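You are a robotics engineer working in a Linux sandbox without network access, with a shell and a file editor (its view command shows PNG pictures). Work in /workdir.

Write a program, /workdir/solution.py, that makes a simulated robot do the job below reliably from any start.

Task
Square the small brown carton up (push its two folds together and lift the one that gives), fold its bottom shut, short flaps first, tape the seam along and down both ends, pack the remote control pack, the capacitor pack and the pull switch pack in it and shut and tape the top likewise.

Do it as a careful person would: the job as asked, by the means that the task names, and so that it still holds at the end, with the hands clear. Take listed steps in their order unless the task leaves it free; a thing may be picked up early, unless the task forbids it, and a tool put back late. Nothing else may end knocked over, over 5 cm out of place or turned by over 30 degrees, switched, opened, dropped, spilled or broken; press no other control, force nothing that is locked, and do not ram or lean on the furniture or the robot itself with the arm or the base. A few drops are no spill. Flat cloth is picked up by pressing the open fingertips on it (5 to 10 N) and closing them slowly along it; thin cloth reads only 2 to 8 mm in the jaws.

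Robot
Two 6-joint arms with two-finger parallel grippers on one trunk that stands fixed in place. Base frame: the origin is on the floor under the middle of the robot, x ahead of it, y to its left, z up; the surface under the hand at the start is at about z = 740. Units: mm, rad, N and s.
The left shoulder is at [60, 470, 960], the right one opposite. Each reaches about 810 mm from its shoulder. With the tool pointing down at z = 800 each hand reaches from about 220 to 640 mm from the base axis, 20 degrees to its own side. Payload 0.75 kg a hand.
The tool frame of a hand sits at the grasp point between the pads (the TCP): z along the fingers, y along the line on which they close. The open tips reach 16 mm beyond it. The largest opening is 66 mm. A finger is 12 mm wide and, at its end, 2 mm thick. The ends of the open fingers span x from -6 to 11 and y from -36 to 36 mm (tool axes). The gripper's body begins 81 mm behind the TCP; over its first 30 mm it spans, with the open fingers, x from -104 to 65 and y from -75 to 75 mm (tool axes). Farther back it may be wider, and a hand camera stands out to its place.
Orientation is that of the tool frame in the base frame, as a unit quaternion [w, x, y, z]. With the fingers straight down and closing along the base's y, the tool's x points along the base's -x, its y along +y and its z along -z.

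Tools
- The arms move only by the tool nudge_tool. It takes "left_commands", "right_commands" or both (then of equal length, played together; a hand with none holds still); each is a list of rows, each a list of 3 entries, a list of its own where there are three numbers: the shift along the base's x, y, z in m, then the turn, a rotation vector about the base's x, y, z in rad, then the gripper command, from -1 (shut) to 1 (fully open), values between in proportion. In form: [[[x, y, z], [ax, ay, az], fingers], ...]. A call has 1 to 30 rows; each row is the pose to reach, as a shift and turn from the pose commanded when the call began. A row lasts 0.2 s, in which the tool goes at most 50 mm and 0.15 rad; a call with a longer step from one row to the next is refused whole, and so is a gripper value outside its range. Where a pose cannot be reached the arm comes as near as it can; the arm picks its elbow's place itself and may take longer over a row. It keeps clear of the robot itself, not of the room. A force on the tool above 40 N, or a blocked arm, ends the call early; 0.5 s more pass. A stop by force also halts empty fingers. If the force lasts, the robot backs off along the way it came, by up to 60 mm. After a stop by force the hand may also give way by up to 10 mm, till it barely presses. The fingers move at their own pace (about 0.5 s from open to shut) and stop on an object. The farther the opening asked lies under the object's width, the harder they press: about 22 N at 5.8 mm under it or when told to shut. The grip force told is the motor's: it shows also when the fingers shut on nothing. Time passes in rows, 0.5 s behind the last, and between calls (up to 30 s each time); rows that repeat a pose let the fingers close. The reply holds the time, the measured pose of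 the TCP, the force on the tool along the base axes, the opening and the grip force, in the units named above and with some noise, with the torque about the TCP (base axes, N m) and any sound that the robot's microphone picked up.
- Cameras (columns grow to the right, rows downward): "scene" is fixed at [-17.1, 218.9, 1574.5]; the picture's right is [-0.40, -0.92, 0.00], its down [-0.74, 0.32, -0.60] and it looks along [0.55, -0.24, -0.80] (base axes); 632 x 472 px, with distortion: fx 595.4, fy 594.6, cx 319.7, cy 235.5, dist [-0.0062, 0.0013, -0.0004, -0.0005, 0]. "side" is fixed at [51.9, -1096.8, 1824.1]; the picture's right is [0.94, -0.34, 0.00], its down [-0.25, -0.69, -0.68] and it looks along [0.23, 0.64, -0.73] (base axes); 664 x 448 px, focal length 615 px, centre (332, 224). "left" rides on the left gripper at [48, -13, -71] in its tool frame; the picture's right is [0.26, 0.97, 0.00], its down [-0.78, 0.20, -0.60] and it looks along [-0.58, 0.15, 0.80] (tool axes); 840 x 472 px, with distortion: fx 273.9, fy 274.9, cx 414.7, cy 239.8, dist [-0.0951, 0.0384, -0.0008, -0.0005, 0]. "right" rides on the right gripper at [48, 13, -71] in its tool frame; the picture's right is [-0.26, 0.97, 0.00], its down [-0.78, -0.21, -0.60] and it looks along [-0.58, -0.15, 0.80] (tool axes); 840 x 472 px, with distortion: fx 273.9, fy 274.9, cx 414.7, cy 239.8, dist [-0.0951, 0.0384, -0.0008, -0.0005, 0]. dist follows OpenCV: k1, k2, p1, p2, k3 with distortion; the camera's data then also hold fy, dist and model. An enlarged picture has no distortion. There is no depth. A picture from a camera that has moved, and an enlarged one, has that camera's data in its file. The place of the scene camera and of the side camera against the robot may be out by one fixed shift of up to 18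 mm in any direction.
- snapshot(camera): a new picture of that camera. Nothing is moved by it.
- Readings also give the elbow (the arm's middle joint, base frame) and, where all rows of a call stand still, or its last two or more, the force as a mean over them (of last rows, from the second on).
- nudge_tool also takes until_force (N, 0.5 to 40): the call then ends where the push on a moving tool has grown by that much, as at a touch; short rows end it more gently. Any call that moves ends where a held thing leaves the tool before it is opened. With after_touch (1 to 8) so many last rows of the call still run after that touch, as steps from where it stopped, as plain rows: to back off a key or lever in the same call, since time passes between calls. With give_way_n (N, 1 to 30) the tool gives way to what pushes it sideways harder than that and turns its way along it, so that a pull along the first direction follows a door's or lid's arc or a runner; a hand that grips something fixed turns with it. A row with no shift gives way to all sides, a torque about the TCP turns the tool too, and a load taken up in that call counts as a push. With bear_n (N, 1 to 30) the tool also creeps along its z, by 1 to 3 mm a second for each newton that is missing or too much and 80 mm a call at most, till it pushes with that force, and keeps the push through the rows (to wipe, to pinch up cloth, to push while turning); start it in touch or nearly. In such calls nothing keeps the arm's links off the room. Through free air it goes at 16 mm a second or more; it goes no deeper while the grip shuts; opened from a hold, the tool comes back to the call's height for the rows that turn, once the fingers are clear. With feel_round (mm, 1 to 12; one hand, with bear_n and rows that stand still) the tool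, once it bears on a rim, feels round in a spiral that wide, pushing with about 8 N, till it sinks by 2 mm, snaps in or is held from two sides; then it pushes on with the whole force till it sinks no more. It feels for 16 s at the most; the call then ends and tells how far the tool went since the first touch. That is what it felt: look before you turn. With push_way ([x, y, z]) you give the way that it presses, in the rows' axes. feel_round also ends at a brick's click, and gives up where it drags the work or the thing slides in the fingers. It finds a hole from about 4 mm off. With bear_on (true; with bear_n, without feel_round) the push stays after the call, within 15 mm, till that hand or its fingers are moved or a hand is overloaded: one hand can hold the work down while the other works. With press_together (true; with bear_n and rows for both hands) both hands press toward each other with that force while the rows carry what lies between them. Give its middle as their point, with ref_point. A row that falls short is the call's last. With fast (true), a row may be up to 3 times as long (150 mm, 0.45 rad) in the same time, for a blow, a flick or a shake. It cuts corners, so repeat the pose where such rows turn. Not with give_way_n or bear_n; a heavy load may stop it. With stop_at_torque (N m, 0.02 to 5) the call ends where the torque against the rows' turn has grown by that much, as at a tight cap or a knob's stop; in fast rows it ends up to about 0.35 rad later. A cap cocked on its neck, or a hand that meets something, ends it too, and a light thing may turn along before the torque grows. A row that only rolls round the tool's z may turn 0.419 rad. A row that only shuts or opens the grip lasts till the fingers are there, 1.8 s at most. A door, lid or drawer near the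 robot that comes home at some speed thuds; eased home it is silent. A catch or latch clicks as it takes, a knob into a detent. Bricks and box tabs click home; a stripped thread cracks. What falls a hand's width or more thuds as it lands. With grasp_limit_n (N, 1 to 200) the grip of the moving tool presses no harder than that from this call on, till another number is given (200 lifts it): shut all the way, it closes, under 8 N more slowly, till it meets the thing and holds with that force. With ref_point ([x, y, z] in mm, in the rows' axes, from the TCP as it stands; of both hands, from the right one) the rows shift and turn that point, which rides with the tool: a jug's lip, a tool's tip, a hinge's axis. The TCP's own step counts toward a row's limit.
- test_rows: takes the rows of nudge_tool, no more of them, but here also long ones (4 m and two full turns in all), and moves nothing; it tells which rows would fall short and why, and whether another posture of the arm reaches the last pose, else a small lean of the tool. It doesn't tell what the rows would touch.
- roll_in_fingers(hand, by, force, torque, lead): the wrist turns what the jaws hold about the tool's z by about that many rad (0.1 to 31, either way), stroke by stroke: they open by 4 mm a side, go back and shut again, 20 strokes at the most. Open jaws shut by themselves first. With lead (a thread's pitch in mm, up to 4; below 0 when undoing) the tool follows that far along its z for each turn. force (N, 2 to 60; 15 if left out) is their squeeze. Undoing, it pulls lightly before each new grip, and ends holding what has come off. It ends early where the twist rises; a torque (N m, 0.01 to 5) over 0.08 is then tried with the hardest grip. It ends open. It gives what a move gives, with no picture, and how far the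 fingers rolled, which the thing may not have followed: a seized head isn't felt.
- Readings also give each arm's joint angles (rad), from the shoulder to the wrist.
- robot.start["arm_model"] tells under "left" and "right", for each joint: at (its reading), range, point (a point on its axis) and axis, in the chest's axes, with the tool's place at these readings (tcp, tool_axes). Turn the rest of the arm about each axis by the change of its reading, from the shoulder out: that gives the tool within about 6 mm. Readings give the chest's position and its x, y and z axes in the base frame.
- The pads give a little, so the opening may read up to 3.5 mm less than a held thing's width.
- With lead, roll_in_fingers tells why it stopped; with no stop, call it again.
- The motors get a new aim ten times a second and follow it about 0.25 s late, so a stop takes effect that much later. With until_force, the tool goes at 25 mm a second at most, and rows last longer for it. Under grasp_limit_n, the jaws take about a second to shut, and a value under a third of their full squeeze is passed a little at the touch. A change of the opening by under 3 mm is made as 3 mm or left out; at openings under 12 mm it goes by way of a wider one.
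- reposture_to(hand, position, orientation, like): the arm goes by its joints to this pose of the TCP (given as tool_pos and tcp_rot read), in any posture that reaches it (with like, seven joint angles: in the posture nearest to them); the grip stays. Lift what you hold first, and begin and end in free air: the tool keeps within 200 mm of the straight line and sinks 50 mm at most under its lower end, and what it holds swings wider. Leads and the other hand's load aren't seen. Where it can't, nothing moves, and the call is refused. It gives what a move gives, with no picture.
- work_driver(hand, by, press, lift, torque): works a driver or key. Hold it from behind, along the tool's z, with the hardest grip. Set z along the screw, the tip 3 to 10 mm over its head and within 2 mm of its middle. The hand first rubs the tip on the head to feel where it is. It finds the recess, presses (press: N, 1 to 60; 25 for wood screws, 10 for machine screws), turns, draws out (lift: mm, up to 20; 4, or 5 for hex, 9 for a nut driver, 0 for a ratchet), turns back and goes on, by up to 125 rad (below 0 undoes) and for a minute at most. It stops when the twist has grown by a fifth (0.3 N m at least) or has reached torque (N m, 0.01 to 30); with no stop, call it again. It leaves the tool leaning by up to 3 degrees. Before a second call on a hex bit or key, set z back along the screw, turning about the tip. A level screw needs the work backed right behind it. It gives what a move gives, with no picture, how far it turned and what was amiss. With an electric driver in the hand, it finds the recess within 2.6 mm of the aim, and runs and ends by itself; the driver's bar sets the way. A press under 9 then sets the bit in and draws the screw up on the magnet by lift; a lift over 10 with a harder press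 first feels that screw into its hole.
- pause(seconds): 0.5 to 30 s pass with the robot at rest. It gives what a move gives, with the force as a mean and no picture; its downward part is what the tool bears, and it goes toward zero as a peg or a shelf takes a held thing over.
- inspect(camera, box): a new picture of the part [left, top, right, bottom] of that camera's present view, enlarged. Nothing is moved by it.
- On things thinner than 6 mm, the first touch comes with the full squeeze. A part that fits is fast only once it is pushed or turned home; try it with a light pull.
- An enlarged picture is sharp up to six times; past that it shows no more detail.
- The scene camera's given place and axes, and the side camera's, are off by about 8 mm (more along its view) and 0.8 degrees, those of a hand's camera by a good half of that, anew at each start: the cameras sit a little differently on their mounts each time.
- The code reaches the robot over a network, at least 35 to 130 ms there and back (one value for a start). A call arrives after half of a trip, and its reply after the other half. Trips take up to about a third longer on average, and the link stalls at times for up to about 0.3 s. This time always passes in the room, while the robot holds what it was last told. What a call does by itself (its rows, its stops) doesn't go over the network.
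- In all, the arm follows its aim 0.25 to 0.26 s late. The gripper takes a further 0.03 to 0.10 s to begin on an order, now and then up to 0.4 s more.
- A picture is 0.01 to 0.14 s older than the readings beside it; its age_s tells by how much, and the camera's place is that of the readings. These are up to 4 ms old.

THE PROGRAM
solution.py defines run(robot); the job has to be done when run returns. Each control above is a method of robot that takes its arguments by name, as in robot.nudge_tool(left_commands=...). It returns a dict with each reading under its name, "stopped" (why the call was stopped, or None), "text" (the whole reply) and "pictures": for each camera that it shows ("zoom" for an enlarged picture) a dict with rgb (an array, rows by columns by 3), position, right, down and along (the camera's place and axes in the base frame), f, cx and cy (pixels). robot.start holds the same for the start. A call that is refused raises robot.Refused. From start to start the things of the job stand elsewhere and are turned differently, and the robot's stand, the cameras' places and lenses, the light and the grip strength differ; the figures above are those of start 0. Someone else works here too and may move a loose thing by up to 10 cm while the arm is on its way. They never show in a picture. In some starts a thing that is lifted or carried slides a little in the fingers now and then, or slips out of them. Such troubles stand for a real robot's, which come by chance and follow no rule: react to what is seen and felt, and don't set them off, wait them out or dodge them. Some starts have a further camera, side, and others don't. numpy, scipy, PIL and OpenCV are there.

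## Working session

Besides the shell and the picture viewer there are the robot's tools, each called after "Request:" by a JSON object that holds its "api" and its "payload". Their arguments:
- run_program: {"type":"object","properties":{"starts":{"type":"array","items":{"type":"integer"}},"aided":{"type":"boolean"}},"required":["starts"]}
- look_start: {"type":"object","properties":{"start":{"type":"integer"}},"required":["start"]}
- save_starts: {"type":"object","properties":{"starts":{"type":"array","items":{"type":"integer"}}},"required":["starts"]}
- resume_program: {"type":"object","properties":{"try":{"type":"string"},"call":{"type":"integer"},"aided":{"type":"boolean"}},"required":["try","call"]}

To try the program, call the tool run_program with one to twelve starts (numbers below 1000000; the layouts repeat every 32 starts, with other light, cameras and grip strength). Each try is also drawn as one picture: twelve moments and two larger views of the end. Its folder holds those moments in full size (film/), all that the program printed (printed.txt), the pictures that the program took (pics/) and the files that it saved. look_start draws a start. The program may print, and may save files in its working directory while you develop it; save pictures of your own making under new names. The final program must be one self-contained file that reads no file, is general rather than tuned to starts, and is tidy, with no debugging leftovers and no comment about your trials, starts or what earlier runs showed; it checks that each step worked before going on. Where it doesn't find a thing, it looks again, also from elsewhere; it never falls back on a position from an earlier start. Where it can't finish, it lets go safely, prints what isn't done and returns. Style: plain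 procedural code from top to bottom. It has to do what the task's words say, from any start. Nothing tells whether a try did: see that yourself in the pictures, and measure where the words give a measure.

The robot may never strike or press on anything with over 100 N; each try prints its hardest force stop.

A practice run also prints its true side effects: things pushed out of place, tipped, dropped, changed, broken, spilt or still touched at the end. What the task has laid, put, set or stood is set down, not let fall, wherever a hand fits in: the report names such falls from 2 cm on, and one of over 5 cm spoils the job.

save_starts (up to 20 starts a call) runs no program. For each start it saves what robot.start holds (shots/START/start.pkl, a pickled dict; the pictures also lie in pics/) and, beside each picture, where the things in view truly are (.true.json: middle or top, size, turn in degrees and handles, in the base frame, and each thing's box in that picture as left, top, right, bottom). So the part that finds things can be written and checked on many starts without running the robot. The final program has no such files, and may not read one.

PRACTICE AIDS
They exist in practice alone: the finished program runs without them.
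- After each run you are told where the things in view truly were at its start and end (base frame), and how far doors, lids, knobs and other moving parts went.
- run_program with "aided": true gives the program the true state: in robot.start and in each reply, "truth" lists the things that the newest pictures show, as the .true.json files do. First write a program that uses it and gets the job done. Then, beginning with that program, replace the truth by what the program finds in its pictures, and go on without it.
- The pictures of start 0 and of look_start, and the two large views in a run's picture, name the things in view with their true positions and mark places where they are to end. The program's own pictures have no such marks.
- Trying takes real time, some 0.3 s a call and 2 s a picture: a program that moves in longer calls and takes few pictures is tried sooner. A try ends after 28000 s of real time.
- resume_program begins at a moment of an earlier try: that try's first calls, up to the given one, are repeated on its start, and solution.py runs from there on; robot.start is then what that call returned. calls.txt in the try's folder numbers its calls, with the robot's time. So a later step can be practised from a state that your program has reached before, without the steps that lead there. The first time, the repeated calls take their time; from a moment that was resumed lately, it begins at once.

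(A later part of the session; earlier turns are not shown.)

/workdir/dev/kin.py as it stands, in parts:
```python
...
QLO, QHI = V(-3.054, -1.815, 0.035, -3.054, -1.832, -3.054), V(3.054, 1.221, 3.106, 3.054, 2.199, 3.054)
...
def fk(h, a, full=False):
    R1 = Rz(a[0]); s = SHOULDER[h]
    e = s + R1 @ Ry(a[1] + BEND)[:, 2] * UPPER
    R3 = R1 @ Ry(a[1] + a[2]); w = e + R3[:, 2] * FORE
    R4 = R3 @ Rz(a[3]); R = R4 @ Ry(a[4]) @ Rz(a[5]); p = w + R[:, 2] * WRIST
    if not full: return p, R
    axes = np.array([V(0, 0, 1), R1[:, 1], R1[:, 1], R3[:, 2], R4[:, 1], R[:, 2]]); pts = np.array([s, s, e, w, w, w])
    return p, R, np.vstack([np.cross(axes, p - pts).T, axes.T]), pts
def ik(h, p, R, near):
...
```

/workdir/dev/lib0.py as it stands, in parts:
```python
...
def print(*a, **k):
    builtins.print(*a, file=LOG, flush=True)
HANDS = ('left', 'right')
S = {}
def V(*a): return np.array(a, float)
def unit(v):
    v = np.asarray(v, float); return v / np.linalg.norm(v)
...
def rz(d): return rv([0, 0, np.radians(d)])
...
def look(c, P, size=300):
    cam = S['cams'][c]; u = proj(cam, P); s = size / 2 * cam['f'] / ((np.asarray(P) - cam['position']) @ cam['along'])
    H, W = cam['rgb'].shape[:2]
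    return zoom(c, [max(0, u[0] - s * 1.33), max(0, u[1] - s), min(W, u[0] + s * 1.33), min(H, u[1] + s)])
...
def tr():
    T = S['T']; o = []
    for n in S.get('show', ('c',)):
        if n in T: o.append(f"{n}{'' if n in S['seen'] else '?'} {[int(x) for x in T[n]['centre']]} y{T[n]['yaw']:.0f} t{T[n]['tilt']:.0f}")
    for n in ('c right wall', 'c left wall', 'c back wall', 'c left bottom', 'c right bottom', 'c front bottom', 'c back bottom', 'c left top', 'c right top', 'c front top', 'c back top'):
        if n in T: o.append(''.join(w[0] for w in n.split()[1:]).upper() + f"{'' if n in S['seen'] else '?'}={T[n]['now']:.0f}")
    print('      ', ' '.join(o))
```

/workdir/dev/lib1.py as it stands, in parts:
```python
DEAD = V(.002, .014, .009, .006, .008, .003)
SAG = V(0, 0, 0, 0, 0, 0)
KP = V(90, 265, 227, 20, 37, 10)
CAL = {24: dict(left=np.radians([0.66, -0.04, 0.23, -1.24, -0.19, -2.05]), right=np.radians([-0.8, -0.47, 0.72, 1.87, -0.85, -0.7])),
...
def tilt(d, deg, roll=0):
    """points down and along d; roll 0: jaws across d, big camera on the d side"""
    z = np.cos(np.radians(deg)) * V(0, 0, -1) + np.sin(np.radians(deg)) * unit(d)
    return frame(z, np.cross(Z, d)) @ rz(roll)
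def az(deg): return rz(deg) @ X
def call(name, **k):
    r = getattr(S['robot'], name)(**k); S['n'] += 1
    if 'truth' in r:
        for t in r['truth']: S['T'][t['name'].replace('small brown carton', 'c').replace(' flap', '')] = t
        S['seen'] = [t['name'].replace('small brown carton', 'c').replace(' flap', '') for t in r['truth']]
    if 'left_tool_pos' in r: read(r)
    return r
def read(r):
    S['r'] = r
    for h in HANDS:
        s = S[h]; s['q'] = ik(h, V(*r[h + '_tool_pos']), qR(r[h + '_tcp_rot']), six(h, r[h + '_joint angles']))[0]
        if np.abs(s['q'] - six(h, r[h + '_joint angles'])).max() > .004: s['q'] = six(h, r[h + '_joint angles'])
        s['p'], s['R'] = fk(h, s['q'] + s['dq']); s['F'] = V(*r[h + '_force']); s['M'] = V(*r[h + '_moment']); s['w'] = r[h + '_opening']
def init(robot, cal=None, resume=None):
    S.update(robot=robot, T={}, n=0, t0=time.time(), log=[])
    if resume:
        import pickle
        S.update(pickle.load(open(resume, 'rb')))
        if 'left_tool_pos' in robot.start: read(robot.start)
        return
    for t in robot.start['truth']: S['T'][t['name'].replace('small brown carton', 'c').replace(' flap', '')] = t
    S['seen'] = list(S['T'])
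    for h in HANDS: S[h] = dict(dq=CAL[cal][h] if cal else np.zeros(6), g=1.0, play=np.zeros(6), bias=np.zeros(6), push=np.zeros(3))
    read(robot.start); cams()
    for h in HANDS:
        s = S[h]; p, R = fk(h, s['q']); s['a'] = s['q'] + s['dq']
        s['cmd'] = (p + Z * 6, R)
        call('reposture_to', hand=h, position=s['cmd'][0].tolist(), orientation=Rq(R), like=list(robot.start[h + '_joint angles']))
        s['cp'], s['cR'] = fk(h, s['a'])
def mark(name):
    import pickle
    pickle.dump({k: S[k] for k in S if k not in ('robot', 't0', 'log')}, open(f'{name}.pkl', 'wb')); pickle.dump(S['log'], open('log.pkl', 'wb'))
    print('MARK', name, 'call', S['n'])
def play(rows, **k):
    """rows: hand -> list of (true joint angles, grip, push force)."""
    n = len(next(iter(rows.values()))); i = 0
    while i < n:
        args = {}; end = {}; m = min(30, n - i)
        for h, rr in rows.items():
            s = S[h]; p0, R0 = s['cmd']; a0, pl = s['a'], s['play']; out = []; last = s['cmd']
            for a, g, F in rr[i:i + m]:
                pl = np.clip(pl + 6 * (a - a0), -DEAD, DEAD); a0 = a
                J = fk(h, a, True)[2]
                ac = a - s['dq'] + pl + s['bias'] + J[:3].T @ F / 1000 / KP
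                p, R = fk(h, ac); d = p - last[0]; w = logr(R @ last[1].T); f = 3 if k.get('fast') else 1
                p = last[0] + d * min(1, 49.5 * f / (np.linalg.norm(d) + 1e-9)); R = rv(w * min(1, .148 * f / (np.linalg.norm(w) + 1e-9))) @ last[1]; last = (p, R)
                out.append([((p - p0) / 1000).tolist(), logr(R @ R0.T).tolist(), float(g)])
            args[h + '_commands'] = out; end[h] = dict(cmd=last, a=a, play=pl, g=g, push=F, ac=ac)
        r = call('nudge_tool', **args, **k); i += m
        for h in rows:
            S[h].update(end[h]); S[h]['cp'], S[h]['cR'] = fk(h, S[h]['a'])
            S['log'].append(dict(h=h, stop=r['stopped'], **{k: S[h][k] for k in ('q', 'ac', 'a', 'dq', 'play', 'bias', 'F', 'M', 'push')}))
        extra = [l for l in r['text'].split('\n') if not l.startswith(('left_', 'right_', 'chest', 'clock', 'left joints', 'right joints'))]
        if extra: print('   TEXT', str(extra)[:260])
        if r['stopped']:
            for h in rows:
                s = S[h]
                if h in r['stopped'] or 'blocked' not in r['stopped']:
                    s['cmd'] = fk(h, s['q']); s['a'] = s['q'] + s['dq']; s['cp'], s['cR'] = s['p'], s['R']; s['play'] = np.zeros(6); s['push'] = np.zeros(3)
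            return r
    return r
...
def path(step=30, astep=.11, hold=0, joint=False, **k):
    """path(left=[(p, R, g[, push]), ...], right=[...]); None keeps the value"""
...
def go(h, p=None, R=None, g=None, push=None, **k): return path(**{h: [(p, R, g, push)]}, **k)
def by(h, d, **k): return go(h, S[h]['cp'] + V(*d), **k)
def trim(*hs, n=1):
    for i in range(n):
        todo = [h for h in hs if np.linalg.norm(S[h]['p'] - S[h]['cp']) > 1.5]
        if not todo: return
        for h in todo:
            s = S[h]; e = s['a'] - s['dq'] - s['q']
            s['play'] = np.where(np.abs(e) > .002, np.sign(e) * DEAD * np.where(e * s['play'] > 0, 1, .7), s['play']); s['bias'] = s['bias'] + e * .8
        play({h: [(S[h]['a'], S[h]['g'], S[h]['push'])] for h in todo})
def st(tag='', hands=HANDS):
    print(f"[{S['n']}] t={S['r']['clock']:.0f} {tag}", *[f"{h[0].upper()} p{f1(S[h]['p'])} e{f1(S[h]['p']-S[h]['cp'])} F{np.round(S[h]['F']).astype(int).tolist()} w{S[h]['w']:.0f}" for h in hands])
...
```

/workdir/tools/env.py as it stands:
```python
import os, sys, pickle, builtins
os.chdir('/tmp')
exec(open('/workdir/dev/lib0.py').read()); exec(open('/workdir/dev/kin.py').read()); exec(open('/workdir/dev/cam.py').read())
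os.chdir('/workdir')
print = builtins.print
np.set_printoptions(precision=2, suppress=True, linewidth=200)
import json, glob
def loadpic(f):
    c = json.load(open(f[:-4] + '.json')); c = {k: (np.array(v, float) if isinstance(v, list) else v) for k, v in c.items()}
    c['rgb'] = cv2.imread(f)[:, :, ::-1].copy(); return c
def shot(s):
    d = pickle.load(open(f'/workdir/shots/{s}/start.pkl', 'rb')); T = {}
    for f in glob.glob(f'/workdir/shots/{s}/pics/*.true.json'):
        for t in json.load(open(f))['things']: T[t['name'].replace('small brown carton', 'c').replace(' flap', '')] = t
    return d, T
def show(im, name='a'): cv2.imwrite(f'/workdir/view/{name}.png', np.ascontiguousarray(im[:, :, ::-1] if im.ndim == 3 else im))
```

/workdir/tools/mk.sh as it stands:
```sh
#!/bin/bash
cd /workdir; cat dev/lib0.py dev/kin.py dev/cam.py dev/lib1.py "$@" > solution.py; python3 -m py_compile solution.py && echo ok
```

View /workdir/view/a.png

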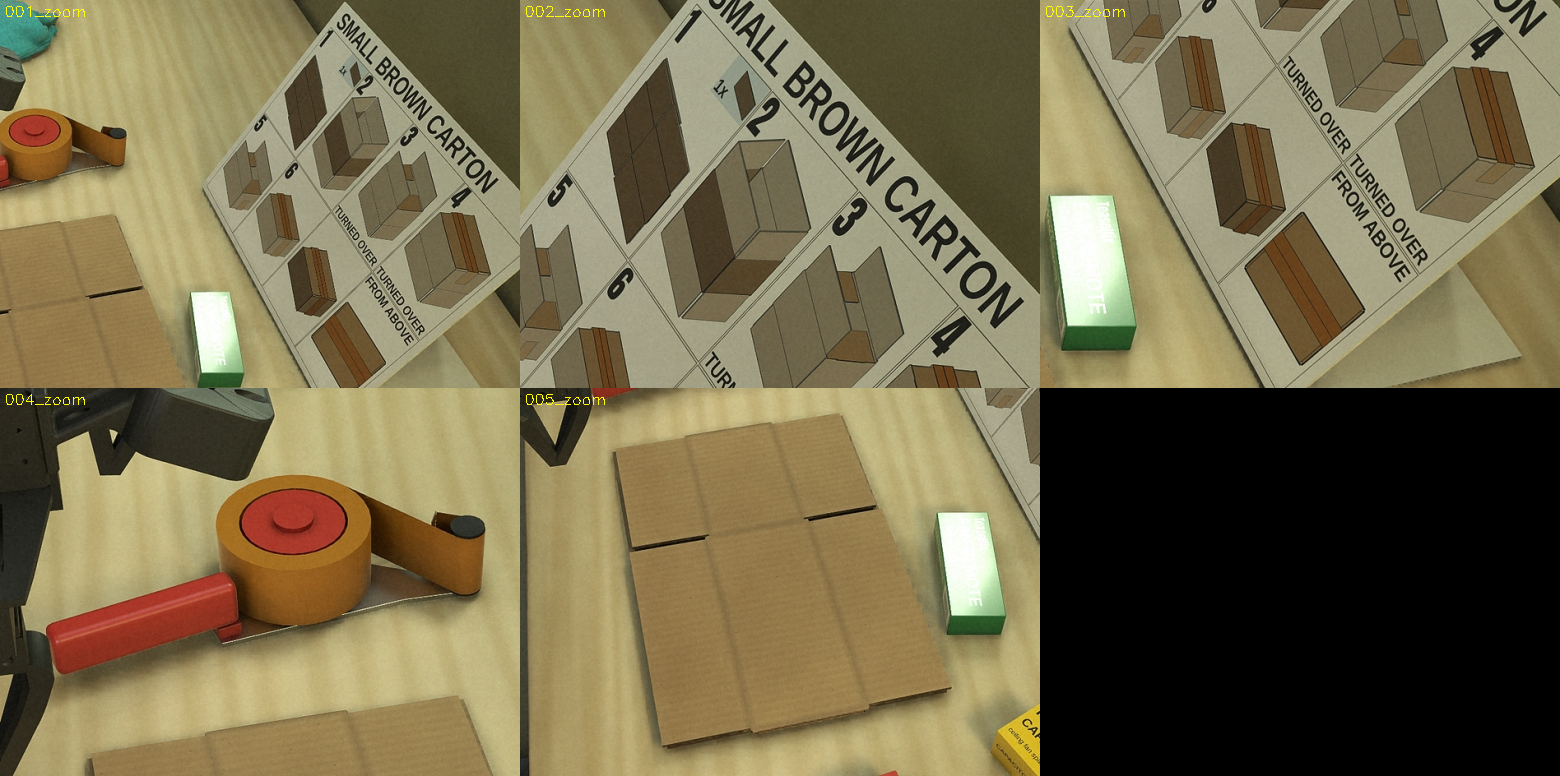

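```bash
cd /workdir; python3 - <<'E'
import json,glob
f=glob.glob('shots/24/pics/*side*.true.json')[0]
d=json.load(open(f))
print(d.keys())
for t in d['things']:
    t=dict(t); t.pop('box',None)
    print(json.dumps(t))
for k in d:
    if k!='things': print(k, d[k])
E
```

```text
dict_keys(['time_s', 'things'])
{"name": "small brown carton", "centre": [378.0, 115.0, 742.0], "size": [220.0, 101.0, 4.0], "yaw": -90.0, "tilt": 0, "foot_top_z": [740.0, 743.0]}
{"name": "remote control pack", "centre": [573.0, -40.0, 755.0], "size": [125.0, 50.0, 30.0], "yaw": -91.0, "tilt": 0, "foot_top_z": [740.0, 770.0]}
{"name": "small brown carton inside", "top": [333.0, 115.0, 818.0], "size": [208.0, 138.0], "yaw": -90.0}
{"name": "capacitor pack", "centre": [573.0, -215.0, 759.0], "size": [75.0, 52.0, 38.0], "yaw": -88.0, "tilt": 0, "foot_top_z": [740.0, 778.0]}
{"name": "pull switch pack", "centre": [483.0, -225.0, 757.0], "size": [85.0, 46.0, 34.0], "yaw": -91.0, "tilt": 0, "foot_top_z": [740.0, 774.0]}
{"name": "small brown carton left bottom flap", "centre": [293.0, 150.0, 748.0], "handles": [[263.0, 126.0, 749.0]], "moves": "turns", "axis": [0.0, -1.0, 0.03], "pivot": [331.0, 150.0, 748.0], "now": 0.0, "shut_open": [90.0, 0.0]}
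{"name": "small brown carton left wall", "centre": [378.0, 150.0, 748.0], "moves": "turns", "axis": [-1.0, 0.0, 0.0], "pivot": [378.0, 75.0, 749.0], "now": 2.0, "shut_open": [90.0, 0.0]}
{"name": "small brown carton front bottom flap", "centre": [289.0, 115.0, 742.0], "handles": [[259.0, 151.0, 742.0]], "moves": "turns", "axis": [0.0, 1.0, 0.0], "pivot": [327.0, 115.0, 742.0], "now": 0.0, "shut_open": [90.0, 0.0]}
{"name": "small brown carton back bottom flap", "centre": [289.0, -35.0, 751.0], "handles": [[259.0, -71.0, 751.0]], "moves": "turns", "axis": [0.0, -1.0, 0.0], "pivot": [327.0, -35.0, 751.0], "now": 0.0, "shut_open": [90.0, 0.0]}
{"name": "small brown carton right bottom flap", "centre": [293.0, -70.0, 744.0], "handles": [[263.0, -46.0, 744.0]], "moves": "turns", "axis": [0.0, 1.0, -0.03], "pivot": [331.0, -70.0, 744.0], "now": -0.0, "shut_open": [90.0, 0.0]}
{"name": "small brown carton back wall", "centre": [378.0, -35.0, 751.0], "moves": "turns", "axis": [-1.0, 0.0, 0.0], "pivot": [378.0, -145.0, 749.0], "now": 178.0, "shut_open": [90.0, 0.0]}
{"name": "small brown carton left top flap", "centre": [463.0, 150.0, 748.0], "handles": [[493.0, 150.0, 748.0]], "moves": "turns", "axis": [0.0, 1.0, -0.03], "pivot": [425.0, 150.0, 748.0], "now": 0.0, "shut_open": [90.0, 0.0]}
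{"name": "small brown carton right wall", "centre": [378.0, -70.0, 744.0], "moves": "turns", "axis": [-1.0, 0.0, 0.0], "pivot": [378.0, 5.0, 743.0], "now": 2.0, "shut_open": [90.0, 0.0]}
{"name": "small brown carton front top flap", "centre": [467.0, 115.0, 742.0], "handles": [[497.0, 115.0, 742.0]], "moves": "turns", "axis": [0.0, -1.0, 0.0], "pivot": [429.0, 115.0, 742.0], "now": 0.0, "shut_open": [90.0, 0.0]}
{"name": "small brown carton back top flap", "centre": [467.0, -35.0, 751.0], "handles": [[497.0, -35.0, 751.0]], "moves": "turns", "axis": [0.0, 1.0, 0.0], "pivot": [429.0, -35.0, 751.0], "now": 0.0, "shut_open": [90.0, 0.0]}
{"name": "small brown carton right top flap", "centre": [463.0, -70.0, 744.0], "handles": [[493.0, -70.0, 744.0]], "moves": "turns", "axis": [0.0, -1.0, 0.03], "pivot": [425.0, -70.0, 744.0], "now": -0.0, "shut_open": [90.0, 0.0]}
time_s 0.0
```

```bash
cd /workdir; cat runs/010_start24/log.txt | cut -c1-200; python3 - <<'E'
exec(open('/workdir/tools/env.py').read())
L=[]
for f in glob.glob('runs/0*/log.pkl'):
    L+=pickle.load(open(f,'rb'))
print(len(L))
for l in L:
    if np.abs(l['push']).max()<.1 and not l['stop']:
        print(l['h'][0], np.round(l['q'],2), np.round((l['q']-l['ac'])*1000,0), np.round(l['play']*1000), np.round(l['F']))
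E
```

```text
[3] t=7  L p[374.9, 248.9, 848.5] e[-3.1, 0.8, -6.6] F[5, -1, -2] w53 R p[373.4, -165.9, 848.7] e[-4.6, -0.7, -9.1] F[2, 0, 3] w53
[4] t=8  L p[374.4, 250.7, 760.9] e[-3.6, 2.5, -9.2] F[-3, 1, 3] w53 R p[372.3, -168.1, 762.6] e[-5.7, -2.8, -10.3] F[0, 1, 2] w53
[6] t=10  L p[379.1, 246.7, 773.3] e[1.1, -1.5, 3.2] F[3, 0, -4] w53 R p[380.6, -164.7, 774.4] e[2.6, 0.5, 1.5] F[0, 1, -3] w53
[7] t=11  L p[379.4, 247.7, 759.3] e[1.4, -0.5, 6.2] F[-5, 4, 15] w53 R p[380.9, -162.7, 761.5] e[2.9, 2.6, 2.6] F[-2, -1, 2] w53
[9] t=13  L p[382.3, 244.9, 759.3] e[4.3, 2.7, 6.2] F[-5, 4, 12] w53 R p[380.6, -152.1, 759.9] e[2.6, -0.8, 1.0] F[-4, -4, 1] w53
       c [378, 115, 742] y-90 t0 RW=2 LW=2 BW=178 LB=0 RB=-0 FB?=0 BB=0 LT=0 RT=-0 FT=0 BT=0
MARK a call 11
[12] t=15  L p[379.2, 236.2, 760.2] e[1.2, -6.0, 7.1] F[-5, 4, 12] w53 R p[378.5, -147.5, 760.4] e[0.5, 3.8, 1.6] F[-4, -6, 1] w53
       c [378, 119, 742] y-90 t0 RW=2 LW=2 BW=178 LB=0 RB=-0 FB?=0 BB=0 LT=0 RT=-0 FT=0 BT=0
[13] t=16  L p[379.2, 236.1, 760.9] e[1.2, -6.1, 7.8] F[-4, 8, 13] w53 R p[380.9, -146.5, 760.8] e[2.9, 4.7, 2.0] F[-1, -8, 0] w53
       c [379, 119, 742] y-90 t0 RW=2 LW=2 BW=178 LB=0 RB=-0 FB?=0 BB=0 LT=0 RT=-0 FT=0 BT=0
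[14] t=17  L p[379.0, 236.0, 760.8] e[1.0, -6.2, 7.7] F[-2, 14, 15] w53 R p[382.8, -146.3, 761.2] e[4.8, 5.0, 2.4] F[-3, -15, 2] w53
       c [379, 120, 742] y-90 t0 RW=2 LW=2 BW=178 LB=0 RB=-0 FB?=0 BB=0 LT=0 RT=-0 FT=0 BT=0
[15] t=18  L p[379.4, 235.4, 762.1] e[1.4, -6.7, 9.0] F[-4, 17, 14] w53 R p[384.4, -145.0, 762.0] e[6.4, 6.2, 3.2] F[-4, -21, 2] w53
       c [380, 121, 742] y-90 t0 RW=2 LW=2 BW=178 LB=0 RB=-0 FB?=0 BB=0 LT=0 RT=-0 FT=0 BT=0
[16] t=19  L p[380.0, 235.8, 762.4] e[2.0, -6.4, 9.3] F[-2, 20, 13] w53 R p[386.0, -144.1, 762.4] e[8.0, 7.1, 3.5] F[-4, -26, 0] w53
       c [381, 122, 742] y-89 t0 RW=2 LW=2 BW=178 LB=0 RB=-0 FB=0 BB?=0 LT=0 RT=-0 FT=0 BT=0
[17] t=20  L p[380.5, 235.7, 762.7] e[2.5, -6.5, 9.6] F[-4, 21, 15] w53 R p[386.2, -144.3, 765.2] e[8.2, 5.9, 1.3] F[0, -24, -4] w53
       c [381, 122, 743] y-89 t1 RW=2 LW=2 BW=178 LB=0 RB=-0 FB=0 BB?=0 LT=0 RT=-0 FT=0 BT=0
[18] t=20  L p[381.4, 235.6, 763.2] e[3.4, -6.6, 10.1] F[-4, 21, 12] w53 R p[387.2, -143.1, 770.2] e[9.2, 6.1, 1.4] F[-1, -20, -5] w53
       c [381, 122, 743] y-90 t1 RW=2 LW=2 BW=178 LB=0 RB=-0 FB=0 BB?=0 LT=0 RT=-0 FT=0 BT=0
[19] t=21  L p[381.2, 235.7, 763.1] e[3.2, -6.5, 10.0] F[-4, 21, 11] w53 R p[387.5, -142.5, 776.1] e[9.5, 5.8, 2.3] F[-1, -25, -4] w53
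       c [381, 122, 742] y-90 t0 RW=6 LW=6 BW=174 LB=0 RB=-0 FB=0 BB?=0 LT=0 RT=-0 FT=0 BT=0
[20] t=22  L p[381.3, 235.8, 763.1] e[3.3, -6.4, 10.0] F[-4, 23, 13] w53 R p[387.7, -141.7, 782.1] e[9.7, 5.5, 3.3] F[-2, -23, -3] w53
       c [381, 122, 742] y-90 t0 RW=9 LW=9 BW=171 LB=0 RB=-0 FB=0 BB?=0 LT=0 RT=-0 FT=0 BT=0
MARK b call 21
39
l [-0.34  0.26  2.15 -0.88  0.76  1.95] [-6. 26. -3. 10.  0. -8.] [  2. -14.   9.  -6.  -8.   3.] [ 5. -1. -2.]
r [ 0.74  0.41  1.74  0.1   0.93 -0.91] [ 9.  3. -3. -9.  7. 14.] [-2. 14.  9.  6. -8. -3.] [2. 0. 3.]
l [-0.33  0.51  2.15 -1.15  0.63  2.31] [ 1. 11.  7.  9.  8. -2.] [ 2. 14. -9. -6. -8.  3.] [-3.  1.  3.]
r [ 0.74  0.58  1.8   0.13  0.7  -0.96] [ 7.  4.  3. -7. -4. 11.] [-2. 14.  9.  6. -8. -3.] [0. 1. 2.]
l [-0.34  0.49  2.15 -1.16  0.62  2.31] [ 4. 35.  6. -2. -1.  6.] [ -1. -10.  -9.  -6.  -8.   3.] [ 1.  0. -4.]
r [ 0.73  0.58  1.78  0.13  0.73 -0.96] [ 7. 34. 14. -5. -4.  8.] [ -2. -10.  -6.   6.   6.  -3.] [-1.  0. -4.]
l [-0.34  0.48  2.15 -1.15  0.64  2.31] [  3.  32.   4. -10.  -7.  13.] [ -1. -14.  -9.   4.   6.  -2.] [ 3. -0. -4.]
r [ 0.73  0.57  1.78  0.12  0.72 -0.97] [ 6. 35.  9. -3.  5.  5.] [ -2. -14.  -6.  -4.  -6.  -3.] [ 0.  1. -3.]
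l [-0.34  0.52  2.15 -1.21  0.62  2.36] [  4.  -8.  11.   4.   2. -13.] [-1. 14. -9. -6. -8.  3.] [-5.  4. 15.]
r [ 0.73  0.6   1.78  0.14  0.68 -0.97] [ 6.  6.  4. -2.  6.  6.] [-2. 14. -3.  6. -8. -3.] [-2. -1.  2.]
l [-0.34  0.52  2.15 -1.22  0.61  2.35] [16. -8. 12. -3.  1. -7.] [-2. 14. -9. -6. -8. -3.] [-6.  6. 15.]
r [ 0.75  0.62  1.74  0.13  0.71 -0.95] [-2.  8. 12.  4. -4. -4.] [ 2. 14. -9. -6.  8.  3.] [-4. -4.  1.]
l [-0.19  0.59  1.27 -0.19  1.92 -0.07] [ 4.  9.  1. 10. -4. -0.] [ 2. 14.  9. -6.  8.  3.] [-4.  1.  0.]
l [-0.2   0.58  1.25 -0.21  1.92 -0.07] [ 3. 41.  2.  1. 11.  2.] [ -1. -10.  -6.  -6.  -6.  -2.] [ 1. -0. -2.]
l [-0.19  1.2   0.44 -0.22  2.1  -0.11] [ -1.  -4.  35.   3. -11.   4.] [ 2. 14. -9. -6.  8. -3.] [-13.   2.   1.]
l [-0.19  1.23  0.39 -0.22  2.13 -0.11] [-1. 17. -4. -6. 10.  2.] [ 2. 14. -9.  4.  8. -3.] [-10.   2.   1.]
l [-0.09  0.54  1.6  -0.14  0.94  1.6 ] [ 2. 35. -4.  1.  4. -1.] [  2. -14.   9.   6.  -8.   3.] [ 8. -1. -3.]
l [-0.09  0.53  1.62 -0.15  0.94  1.61] [ 3. 36. -3.  1. -1.  5.] [  2. -14.   9.  -4.  -8.   3.] [ 7. -1. -2.]
r [ 0.81  0.45  1.49  0.08  1.1  -0.81] [ 1. 32. -0. -3.  2.  3.] [ -2. -14.   9.   6.  -8.  -3.] [ 5.  6. -1.]
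```

```bash
cd /workdir; cat > dev/sysid.py <<'E'
def run(robot):
    init(robot)
    rng = np.random.default_rng(int(abs(robot.start['left_tool_pos'][0])*10))
    def pick(h):
        sg = 1 if h == 'left' else -1
        while True:
            p = V(rng.uniform(280, 560), sg*rng.uniform(170, 450), rng.uniform(930, 1080))
            R = tilt(az(-sg*rng.uniform(0, 110)), rng.uniform(0, 80), rng.uniform(-90, 90))
            a, D = ik(h, p, R, S[h]['a'])
            if 260 < D < 590 and np.all(a > QLO+.2) and np.all(a < QHI-.2) and np.abs(a-S[h]['a']).max() < 1.3 and abs(a[4]) > .2: return p, R
    for i in range(16):
        path(joint=True, step=45, astep=.14, **{h: [pick(h)] for h in HANDS})
        path(**{h: [(S[h]['cp']+unit(rng.normal(size=3))*rng.uniform(3, 25),)] for h in HANDS})
        path(**{h: [(S[h]['cp']+unit(rng.normal(size=3))*rng.uniform(3, 25),)] for h in HANDS})
    mark('a')
E
tools/mk.sh dev/sysid.py
```

```text
ok
```

Request:
{"api": "run_program", "payload": {"starts": [24,25,26], "aided": true}}

```text
start 24: the program ran to its end; ended at 75 s after 50 calls; force stops 0; side effects: none; picture: runs/013_start24/film.png
truly, at the start (base frame, mm): small brown carton middle [378.0, 115.0, 742.0], turned -90.0 degrees; remote control pack middle [573.0, -40.0, 755.0], turned -91.0 degrees; small brown carton inside top [333.0, 115.0, 818.0], turned -90.0 degrees; capacitor pack middle [573.0, -215.0, 759.0], turned -88.0 degrees; pull switch pack middle [483.0, -225.0, 757.0], turned -91.0 degrees; small brown carton left bottom flap middle [293.0, 150.0, 748.0], turned to 0.0 degrees (shut 90.0, open 0.0); small brown carton left wall middle [378.0, 150.0, 748.0], turned to 2.0 degrees (shut 90.0, open 0.0); small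 brown carton front bottom flap middle [289.0, 115.0, 742.0], turned to 0.0 degrees (shut 90.0, open 0.0); small brown carton back bottom flap middle [289.0, -35.0, 751.0], turned to 0.0 degrees (shut 90.0, open 0.0); small brown carton right bottom flap middle [293.0, -70.0, 744.0], turned to -0.0 degrees (shut 90.0, open 0.0); small brown carton back wall middle [378.0, -35.0, 751.0], turned to 178.0 degrees (shut 90.0, open 0.0); small brown carton left top flap middle [463.0, 150.0, 748.0], turned to 0.0 degrees (shut 90.0, open 0.0); small brown carton right wall middle [378.0, -70.0, 744.0], turned to 2.0 degrees (shut 90.0, open 0.0); small brown carton front top flap middle [467.0, 115.0, 742.0], turned to 0.0 degrees (shut 90.0, open 0.0); small brown carton back top flap middle [467.0, -35.0, 751.0], turned to 0.0 degrees (shut 90.0, open 0.0); small brown carton right top flap middle [463.0, -70.0, 744.0], turned to -0.0 degrees (shut 90.0, open 0.0)
truly, at the end (base frame, mm): small brown carton middle [378.0, 115.0, 742.0], turned -90.0 degrees; remote control pack middle [573.0, -40.0, 755.0], turned -91.0 degrees; small brown carton inside top [333.0, 115.0, 818.0], turned -90.0 degrees; capacitor pack middle [573.0, -215.0, 759.0], turned -88.0 degrees; pull switch pack middle [483.0, -225.0, 757.0], turned -91.0 degrees; small brown carton right wall middle [378.0, -70.0, 744.0], turned to 2.0 degrees (shut 90.0, open 0.0); small brown carton back wall middle [378.0, -35.0, 751.0], turned to 178.0 degrees (shut 90.0, open 0.0); small brown carton right top flap middle [463.0, -70.0, 744.0], turned to -0.0 degrees (shut 90.0, open 0.0); small brown carton back top flap middle [467.0, -35.0, 751.0], turned to 0.0 degrees (shut 90.0, open 0.0); small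 brown carton right bottom flap middle [293.0, -70.0, 744.0], turned to -0.0 degrees (shut 90.0, open 0.0); small brown carton left top flap middle [463.0, 150.0, 748.0], turned to 0.0 degrees (shut 90.0, open 0.0); carton leaflet middle [738.0, 60.0, 873.0], turned -90.0 degrees; small brown carton back bottom flap middle [289.0, -35.0, 751.0], turned to 0.0 degrees (shut 90.0, open 0.0); red tape gun middle [418.0, 355.0, 769.0], turned 10.0 degrees; small brown carton front top flap middle [467.0, 115.0, 742.0], turned to 0.0 degrees (shut 90.0, open 0.0); small brown carton left wall middle [378.0, 150.0, 748.0], turned to 2.0 degrees (shut 90.0, open 0.0)
truly, parts that move: small brown carton left bottom flap turns from 90 (shut) to 0 (open) degrees: 0 at the start, 0 to 0 on the way, 0 at the end; small brown carton left wall turns from 90 (shut) to 0 (open) degrees: 2 at the start, 2 to 2 on the way, 2 at the end; small brown carton front bottom flap turns from 90 (shut) to 0 (open) degrees: 0 at the start, 0 to 0 on the way, 0 at the end; small brown carton back bottom flap turns from 90 (shut) to 0 (open) degrees: 0 at the start, 0 to 0 on the way, 0 at the end; small brown carton right bottom flap turns from 90 (shut) to 0 (open) degrees: -0 at the start, -0 to -0 on the way, -0 at the end; small brown carton back wall turns from 90 (shut) to 0 (open) degrees: 178 at the start, 178 to 178 on the way, 178 at the end; small brown carton left top flap turns from 90 (shut) to 0 (open) degrees: 0 at the start, 0 to 0 on the way, 0 at the end; small brown carton right wall turns from 90 (shut) to 0 (open) degrees: 2 at the start, 2 to 2 on the way, 2 at the end

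start 25: the program ran to its end; ended at 73 s after 50 calls; force stops 0; side effects: none; picture: runs/013_start25/film.png
truly, at the start (base frame, mm): small brown carton middle [378.0, 115.0, 742.0], turned -90.0 degrees; remote control pack middle [573.0, -40.0, 755.0], turned -91.0 degrees; small brown carton inside top [333.0, 115.0, 818.0], turned -90.0 degrees; capacitor pack middle [573.0, -215.0, 759.0], turned -88.0 degrees; pull switch pack middle [483.0, -225.0, 757.0], turned -91.0 degrees; small brown carton left wall middle [378.0, 150.0, 748.0], turned to 2.0 degrees (shut 90.0, open 0.0); small brown carton left top flap middle [463.0, 150.0, 748.0], turned to 0.0 degrees (shut 90.0, open 0.0); small brown carton front top flap middle [467.0, 115.0, 742.0], turned to 0.0 degrees (shut 90.0, open 0.0); small brown carton left bottom flap middle [293.0, 150.0, 748.0], turned to 0.0 degrees (shut 90.0, open 0.0); small brown carton front bottom flap middle [289.0, 115.0, 742.0], turned to 0.0 degrees (shut 90.0, open 0.0); small brown carton back wall middle [378.0, -35.0, 751.0], turned to 178.0 degrees (shut 90.0, open 0.0); small brown carton back top flap middle [467.0, -35.0, 751.0], turned to 0.0 degrees (shut 90.0, open 0.0); small brown carton back bottom flap middle [289.0, -35.0, 751.0], turned to 0.0 degrees (shut 90.0, open 0.0); red tape gun middle [418.0, 355.0, 769.0], turned 10.0 degrees; small brown carton right wall middle [378.0, -70.0, 744.0], turned to 2.0 degrees (shut 90.0, open 0.0); carton leaflet middle [738.0, 60.0, 873.0], turned -90.0 degrees
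truly, at the end (base frame, mm): small brown carton middle [378.0, 115.0, 742.0], turned -90.0 degrees; remote control pack middle [573.0, -40.0, 755.0], turned -91.0 degrees; small brown carton inside top [333.0, 115.0, 818.0], turned -90.0 degrees; capacitor pack middle [573.0, -215.0, 759.0], turned -88.0 degrees; pull switch pack middle [483.0, -225.0, 757.0], turned -91.0 degrees; small brown carton right top flap middle [463.0, -70.0, 744.0], turned to -0.0 degrees (shut 90.0, open 0.0); small brown carton right wall middle [378.0, -70.0, 744.0], turned to 2.0 degrees (shut 90.0, open 0.0); small brown carton back top flap middle [467.0, -35.0, 751.0], turned to 0.0 degrees (shut 90.0, open 0.0); small brown carton back wall middle [378.0, -35.0, 751.0], turned to 178.0 degrees (shut 90.0, open 0.0); small brown carton right bottom flap middle [293.0, -70.0, 744.0], turned to -0.0 degrees (shut 90.0, open 0.0); small brown carton back bottom flap middle [289.0, -35.0, 751.0], turned to 0.0 degrees (shut 90.0, open 0.0); red tape gun middle [418.0, 355.0, 769.0], turned 10.0 degrees; blue plug middle [604.0, -458.0, 746.0], turned 179.0 degrees; green plug middle [640.0, -458.0, 746.0], turned 179.0 degrees; small brown carton front top flap middle [467.0, 115.0, 742.0], turned to 0.0 degrees (shut 90.0, open 0.0); red plug middle [676.0, -458.0, 746.0], turned 179.0 degrees
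truly, parts that move: small brown carton left wall turns from 90 (shut) to 0 (open) degrees: 2 at the start, 2 to 2 on the way, 2 at the end; small brown carton left top flap turns from 90 (shut) to 0 (open) degrees: 0 at the start, 0 to 0 on the way, 0 at the end; small brown carton front top flap turns from 90 (shut) to 0 (open) degrees: 0 at the start, 0 to 0 on the way, 0 at the end; small brown carton left bottom flap turns from 90 (shut) to 0 (open) degrees: 0 at the start, 0 to 0 on the way, 0 at the end; small brown carton front bottom flap turns from 90 (shut) to 0 (open) degrees: 0 at the start, 0 to 0 on the way, 0 at the end; small brown carton back wall turns from 90 (shut) to 0 (open) degrees: 178 at the start, 178 to 178 on the way, 178 at the end; small brown carton back top flap turns from 90 (shut) to 0 (open) degrees: 0 at the start, 0 to 0 on the way, 0 at the end; small brown carton back bottom flap turns from 90 (shut) to 0 (open) degrees: 0 at the start, 0 to 0 on the way, 0 at the end

start 26: the program ran to its end; ended at 67 s after 50 calls; force stops 0; side effects: none; picture: runs/013_start26/film.png
truly, at the start (base frame, mm): small brown carton middle [378.0, 115.0, 742.0], turned -90.0 degrees; remote control pack middle [573.0, -40.0, 755.0], turned -91.0 degrees; small brown carton inside top [333.0, 115.0, 818.0], turned -90.0 degrees; capacitor pack middle [573.0, -215.0, 759.0], turned -88.0 degrees; pull switch pack middle [483.0, -225.0, 757.0], turned -91.0 degrees; small brown carton left wall middle [378.0, 150.0, 748.0], turned to 2.0 degrees (shut 90.0, open 0.0); small brown carton left top flap middle [463.0, 150.0, 748.0], turned to 0.0 degrees (shut 90.0, open 0.0); small brown carton left bottom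 flap middle [293.0, 150.0, 748.0], turned to 0.0 degrees (shut 90.0, open 0.0); small brown carton right bottom flap middle [293.0, -70.0, 744.0], turned to -0.0 degrees (shut 90.0, open 0.0); small brown carton right wall middle [378.0, -70.0, 744.0], turned to 2.0 degrees (shut 90.0, open 0.0); small brown carton back wall middle [378.0, -35.0, 751.0], turned to 178.0 degrees (shut 90.0, open 0.0); small brown carton back bottom flap middle [289.0, -35.0, 751.0], turned to 0.0 degrees (shut 90.0, open 0.0); small brown carton front top flap middle [467.0, 115.0, 742.0], turned to 0.0 degrees (shut 90.0, open 0.0); small brown carton front bottom flap middle [289.0, 115.0, 742.0], turned to 0.0 degrees (shut 90.0, open 0.0); small brown carton right top flap middle [463.0, -70.0, 744.0], turned to -0.0 degrees (shut 90.0, open 0.0); small brown carton back top flap middle [467.0, -35.0, 751.0], turned to 0.0 degrees (shut 90.0, open 0.0)
truly, at the end (base frame, mm): small brown carton middle [378.0, 115.0, 742.0], turned -90.0 degrees; remote control pack middle [573.0, -40.0, 755.0], turned -91.0 degrees; small brown carton inside top [333.0, 115.0, 818.0], turned -90.0 degrees; capacitor pack middle [573.0, -215.0, 759.0], turned -88.0 degrees; pull switch pack middle [483.0, -225.0, 757.0], turned -91.0 degrees; red tape gun middle [418.0, 355.0, 769.0], turned 10.0 degrees; blue plug middle [604.0, -458.0, 746.0], turned 179.0 degrees; green plug middle [640.0, -458.0, 746.0], turned 179.0 degrees; small brown carton left wall middle [378.0, 150.0, 748.0], turned to 2.0 degrees (shut 90.0, open 0.0); small brown carton left bottom flap middle [293.0, 150.0, 748.0], turned to 0.0 degrees (shut 90.0, open 0.0); small brown carton right top flap middle [463.0,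 -70.0, 744.0], turned to -0.0 degrees (shut 90.0, open 0.0); small brown carton left top flap middle [463.0, 150.0, 748.0], turned to 0.0 degrees (shut 90.0, open 0.0); small brown carton right wall middle [378.0, -70.0, 744.0], turned to 2.0 degrees (shut 90.0, open 0.0); teal t-shirt middle [430.0, 730.0, 762.0], its own corners (two of the hem, then the upper outer ends) [[379.0, 707.0, 743.0], [434.0, 736.0, 742.0], [462.0, 668.0, 741.0], [386.0, 845.0, 741.0]], the middle of its top edge [475.0, 765.0, 742.0], 22% lying open; small brown carton back top flap middle [467.0, -35.0, 751.0], turned to 0.0 degrees (shut 90.0, open 0.0); small brown carton front bottom flap middle [289.0, 115.0, 742.0], turned to 0.0 degrees (shut 90.0, open 0.0)
truly, parts that move: small brown carton left wall turns from 90 (shut) to 0 (open) degrees: 2 at the start, 2 to 2 on the way, 2 at the end; small brown carton left top flap turns from 90 (shut) to 0 (open) degrees: 0 at the start, 0 to 0 on the way, 0 at the end; small brown carton left bottom flap turns from 90 (shut) to 0 (open) degrees: 0 at the start, 0 to 0 on the way, 0 at the end; small brown carton right bottom flap turns from 90 (shut) to 0 (open) degrees: -0 at the start, -0 to -0 on the way, -0 at the end; small brown carton right wall turns from 90 (shut) to 0 (open) degrees: 2 at the start, 2 to 2 on the way, 2 at the end; small brown carton back wall turns from 90 (shut) to 0 (open) degrees: 178 at the start, 178 to 178 on the way, 178 at the end; small brown carton back bottom flap turns from 90 (shut) to 0 (open) degrees: 0 at the start, 0 to 0 on the way, 0 at the end; small brown carton front top flap turns from 90 (shut) to 0 (open) degrees: 0 at the start, 0 to 0 on the way, 0 at the end
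```

```bash
cd /workdir; python3 - <<'E'
exec(open('/workdir/tools/env.py').read())
def feats(h,q):
    p,R,J,pts=fk(h,q,True); ax=J[3:].T
    s,e,w=pts[0],pts[2],pts[3]
    g=V(0,0,-1)
    def tq(pt,j0): # torque of unit weight at pt on joints<=j0
        return np.array([np.cross(pt-pts[j],g)@ax[j]/1000 if j<=j0 else 0 for j in range(6)])
    return np.array([tq(e,1),tq(w,2),tq(p,5)-tq(w,5),tq(w+R[:,0]*100,5)-tq(w,5)]).T
for st_ in (24,25,26):
  L=pickle.load(open(f'runs/013_start{st_}/log.pkl','rb'))
  for h in ('left','right'):
    l=[x for x in L if x['h']==h and not x['stop']]
    E=np.array([(x['q']-x['ac'])*1000 for x in l]); Fe=np.array([feats(h,x['q']) for x in l]); P=np.array([x['play'] for x in l])/V(.002, .014, .009, .006, .008, .003)
    print(st_,h,len(l))
    for j in range(6):
        A=np.column_stack([Fe[:,j,:],P[:,j],np.ones(len(l))]); c=np.linalg.lstsq(A,E[:,j],rcond=1e-4)[0]
        print('   J',j+1,np.round(c,1),'res %.1f'%np.std(E[:,j]-A@c),'raw %.1f'%np.std(E[:,j]))
E
```

```text
24 left 48
   J 1 [ 0.   0.   0.   0.  -1.9 -0.8] res 3.4 raw 3.9
   J 2 [ 34.5  10.9   5.7   1.  -12.9   8.6] res 3.9 raw 12.8
   J 3 [  0.  -20.8  18.9  22.8 -10.2  12.4] res 4.7 raw 11.0
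   J 4 [  0.    0.   15.3 -52.8  -4.9  -0.6] res 5.3 raw 7.4
   J 5 [  0.   -0.    4.3 -30.   -3.5  -1.4] res 4.4 raw 5.9
   J 6 [ 0.   0.  -0.  55.7 -4.  -0.1] res 6.4 raw 8.0
24 right 48
   J 1 [ 0.  -0.  -0.   0.  -4.1 -1.2] res 4.0 raw 5.7
   J 2 [ 73.3 -30.5  13.2 -16.1 -12.7  17.5] res 3.6 raw 13.2
   J 3 [  0.  134.3 -10.9   4.1 -10.8 -28.4] res 4.3 raw 12.0
   J 4 [ 0.  -0.  42.1  0.4 -4.  -0.4] res 3.5 raw 6.1
   J 5 [ 0.  -0.  23.4 18.5 -4.6  0.7] res 4.3 raw 6.4
   J 6 [  0.    0.   -0.  -23.9  -3.7  -1.4] res 5.8 raw 6.9
25 left 48
   J 1 [ 0.   0.  -0.   0.  -1.8 -0.4] res 2.7 raw 3.2
   J 2 [ 35.8   8.7  -6.1   7.4 -10.5   7.5] res 2.5 raw 9.7
   J 3 [ 0.  57.1 20.1  5.6 -8.9 -7.7] res 1.9 raw 9.2
   J 4 [ 0.  -0.  47.6  2.9 -3.3 -0.8] res 4.5 raw 6.4
   J 5 [ 0.   0.  19.  25.1 -3.7  0.8] res 3.0 raw 5.0
   J 6 [  0.   -0.   -0.  -54.1  -3.3  -0. ] res 5.1 raw 6.0
25 right 48
   J 1 [ 0.  -0.  -0.   0.  -1.8 -0.8] res 2.0 raw 2.6
   J 2 [ 75.6 -27.5  15.7   4.4 -12.5  17.3] res 2.8 raw 12.5
   J 3 [ 0.  43.5  9.   5.4 -8.6 -3.6] res 3.3 raw 9.2
   J 4 [ 0.  -0.  44.6 -2.9 -3.3  0.5] res 4.3 raw 6.3
   J 5 [ 0.   0.  17.8 -3.5 -4.1 -0.6] res 3.2 raw 5.4
   J 6 [ 0.  -0.  -0.  35.8 -3.  -2.2] res 5.3 raw 6.2
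26 left 48
   J 1 [ 0.  -0.   0.   0.  -2.9  1.4] res 4.3 raw 5.2
   J 2 [ 40.3  -3.8  12.7   4.  -10.1   9.2] res 4.7 raw 10.3
   J 3 [  0.   92.1   0.9  -3.6  -8.7 -17.9] res 4.8 raw 9.9
   J 4 [  0.    0.   33.7 -45.9  -4.   -1.2] res 4.4 raw 6.7
   J 5 [ 0.  -0.  37.9  4.5 -4.4 -0.7] res 4.3 raw 6.2
   J 6 [ 0.  -0.  -0.   8.  -4.2  1.4] res 6.8 raw 8.0
26 right 48
   J 1 [ 0.  -0.   0.   0.  -2.5 -0.2] res 3.4 raw 4.2
   J 2 [ 78.5 -10.   13.8   5.7 -11.8  11.4] res 5.2 raw 11.2
   J 3 [  0.   -1.   20.1 -36.3 -10.2   6.2] res 4.5 raw 10.9
   J 4 [ 0.   0.   4.4  8.7 -5.4 -3.3] res 7.1 raw 9.0
   J 5 [  0.   -0.   27.1 -18.5  -5.3  -2.6] res 3.7 raw 7.1
   J 6 [  0.   -0.    0.  -33.4  -4.   -1.8] res 7.5 raw 8.5
```

```bash
cd /workdir; python3 - <<'E'
exec(open('/workdir/tools/env.py').read())
def feats(h,q):
    p,R,J,pts=fk(h,q,True); ax=J[3:].T
    s,e,w=pts[0],pts[2],pts[3]
    g=V(0,0,-1)
    def tq(pt,j0): return np.array([np.cross(pt-pts[j],g)@ax[j]/1000 if j<=j0 else 0 for j in range(6)])
    return np.array([tq(e,1),tq(w,2),tq(p,5)-tq(w,5)]).T
l=[]
for st_ in (24,25,26): l+=[x for x in pickle.load(open(f'runs/013_start{st_}/log.pkl','rb')) if not x['stop']]
KP = V(90, 265, 227, 20, 37, 10)
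E=np.array([(x['q']-x['ac'])*1000 for x in l]); Fe=np.array([feats(x['h'],x['q']) for x in l]); P=np.array([x['play'] for x in l])/V(.002, .014, .009, .006, .008, .003)
Res=np.zeros_like(E)
for j in range(6):
    A=np.column_stack([Fe[:,j,:],P[:,j]]); c=np.linalg.lstsq(A,E[:,j],rcond=1e-4)[0]; Res[:,j]=E[:,j]-A@c
    print('   J',j+1,np.round(c,1),'res %.1f'%np.std(E[:,j]-A@c),'raw %.1f'%np.std(E[:,j]), [np.round(np.std(Res[k::1,j][np.arange(len(l))//2%3==k2]),1) for k in [0] for k2 in range(3)])
Ce=np.array([fk(x['h'],x['q'],True)[2][:3]@r/1000 for x,r in zip(l,Res)])
print(Ce.std(0), np.percentile(np.linalg.norm(Ce,axis=1),[50,90,100]))
# force reading vs play
Fs=np.array([x['F'] for x in l]); print(Fs.std(0))
# torque reading vs. tracking error
Tq=np.array([fk(x['h'],x['q'],True)[2][:3].T@x['F']/1000+fk(x['h'],x['q'],True)[2][3:].T@x['M'] for x in l])
for j in range(6):
    A=np.column_stack([E[:,j]/1000,Fe[:,j,:]]); c=np.linalg.lstsq(A,Tq[:,j],rcond=1e-4)[0]; print(j+1,np.round(c,2),'res %.3f'%np.std(Tq[:,j]-A@c),'raw %.3f'%Tq[:,j].std())
E
```

```text
   J 1 [ 0.   0.   0.  -2.4] res 3.6 raw 4.3 [np.float64(3.3), np.float64(3.8), np.float64(3.6)]
   J 2 [ 23.   30.4  13.6 -11.7] res 4.3 raw 12.0 [np.float64(4.1), np.float64(4.0), np.float64(4.5)]
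   J 3 [ 0.  28.  12.5 -9.6] res 4.4 raw 10.5 [np.float64(4.5), np.float64(4.2), np.float64(4.5)]
   J 4 [ 0.  -0.  38.  -3.8] res 5.3 raw 7.4 [np.float64(4.9), np.float64(6.2), np.float64(4.4)]
   J 5 [ 0.  -0.  18.3 -4.3] res 4.1 raw 6.1 [np.float64(4.2), np.float64(3.9), np.float64(4.1)]
   J 6 [ 0.   0.   0.  -3.4] res 6.5 raw 7.4 [np.float64(6.2), np.float64(7.7), np.float64(5.3)]
[0.98 1.13 1.36] [1.56 3.22 5.86]
[4.71 2.09 1.74]
1 [0.54 0.   0.   0.  ] res 0.506 raw 0.506
2 [15.67  0.39 -0.05  0.33] res 0.538 raw 0.573
3 [120.04  -0.    -2.9   -2.14] res 0.702 raw 1.441
4 [-2.73  0.    0.    0.58] res 0.198 raw 0.202
5 [-47.33   0.     0.     1.03] res 0.874 raw 0.916
6 [0.34 0.   0.   0.  ] res 0.035 raw 0.035
```

```bash
cd /workdir; python3 - <<'E'
s=open('dev/lib1.py').read()
s=s.replace("DEAD = V(.002, .014, .009, .006, .008, .003)\nSAG = V(0, 0, 0, 0, 0, 0)\n","""DEAD = V(.0024, .0117, .0096, .0038, .0043, .0034)
def sag(h, a):
    p, R, J, pts = fk(h, a, True); lever = lambda d: np.cross(d, V(0, 0, -1e-6)) @ J[3:]
    return lever(pts[2] - pts[0]) * V(0, 23, 0, 0, 0, 0) + lever(pts[3] - pts) .diagonal() * V(0, 30.4, 28, 0, 0, 0) + lever(p - pts[3]) * V(0, 13.6, 12.5, 38, 18.3, 0)
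""")
s=s.replace("ac = a - s['dq'] + pl + s['bias']","ac = a - s['dq'] - sag(h, a) + pl + s['bias']")
s=s.replace("s['cmd'] = (p + Z * 6, R)","s['cmd'] = fk(h, s['q'] - sag(h, s['q'])); R = s['cmd'][1]")
s=s.replace("s['bias'] = s['bias'] + e * .8","s['bias'] = s['bias'] + e * .7")
open('dev/lib1.py','w').write(s)
E
cat > dev/e6.py <<'E'
def tip(P, R): return P - R[:,2]*16
def run(robot):
    init(robot, 24)
    T = S['T']; c = V(*T['c']['centre']); u = rz(T['c']['yaw']) @ X; v = np.cross(Z, u); c[2] = 740
    A = c - u*110 - v*20; C = c + u*260 - v*20
    RL = tilt(u, 35, -0); RR = tilt(-u, 8)
    path(left=[(tip(A-u*10+Z*100,RL),RL,0.6)], right=[(tip(C+u*14+Z*100,RR),RR,0.6)], joint=True); st()
    path(left=[(tip(A-u*10+Z*10,RL),RL,0.6)], right=[(tip(C+u*14+Z*10,RR),RR,0.6)]); st()
    path(left=[(S['left']['cp']-Z*10,None,None,-Z*4)], right=[(S['right']['cp']-Z*5,)], step=8); st()
    path(left=[(S['left']['cp']+u*10,None,None,-Z*5+u*20)], right=[(S['right']['cp']-u*12,None,None,-u*20)], step=4); st(); tr()
    p0 = S['right']['cp']
    for i in range(4):
        by('right', Z*6); st(); tr()
    mark('a')
    B = C - u*150
    def arc(th): return p0 + 150*((np.cos(np.radians(th))-1)*u + np.sin(np.radians(th))*Z)
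    for th,F in ((15,18),(25,14),(35,10),(50,5),(65,3),(80,3),(92,3)):
        path(left=[(None,None,None,-Z*5+u*F)], right=[(arc(th) - Z*min(15,th/3), None, None, -u*F)], step=10); st(th); tr()
    look('scene', B+Z*60, 400); look('side', B+Z*60, 400); mark('b')
    go('right', S['right']['cp']+u*130-Z*20, push=Z*0, step=15); st('off'); tr()
    call('pause', seconds=3); tr()
    mark('c')
E
tools/mk.sh dev/e6.py
```

```text
ok
```

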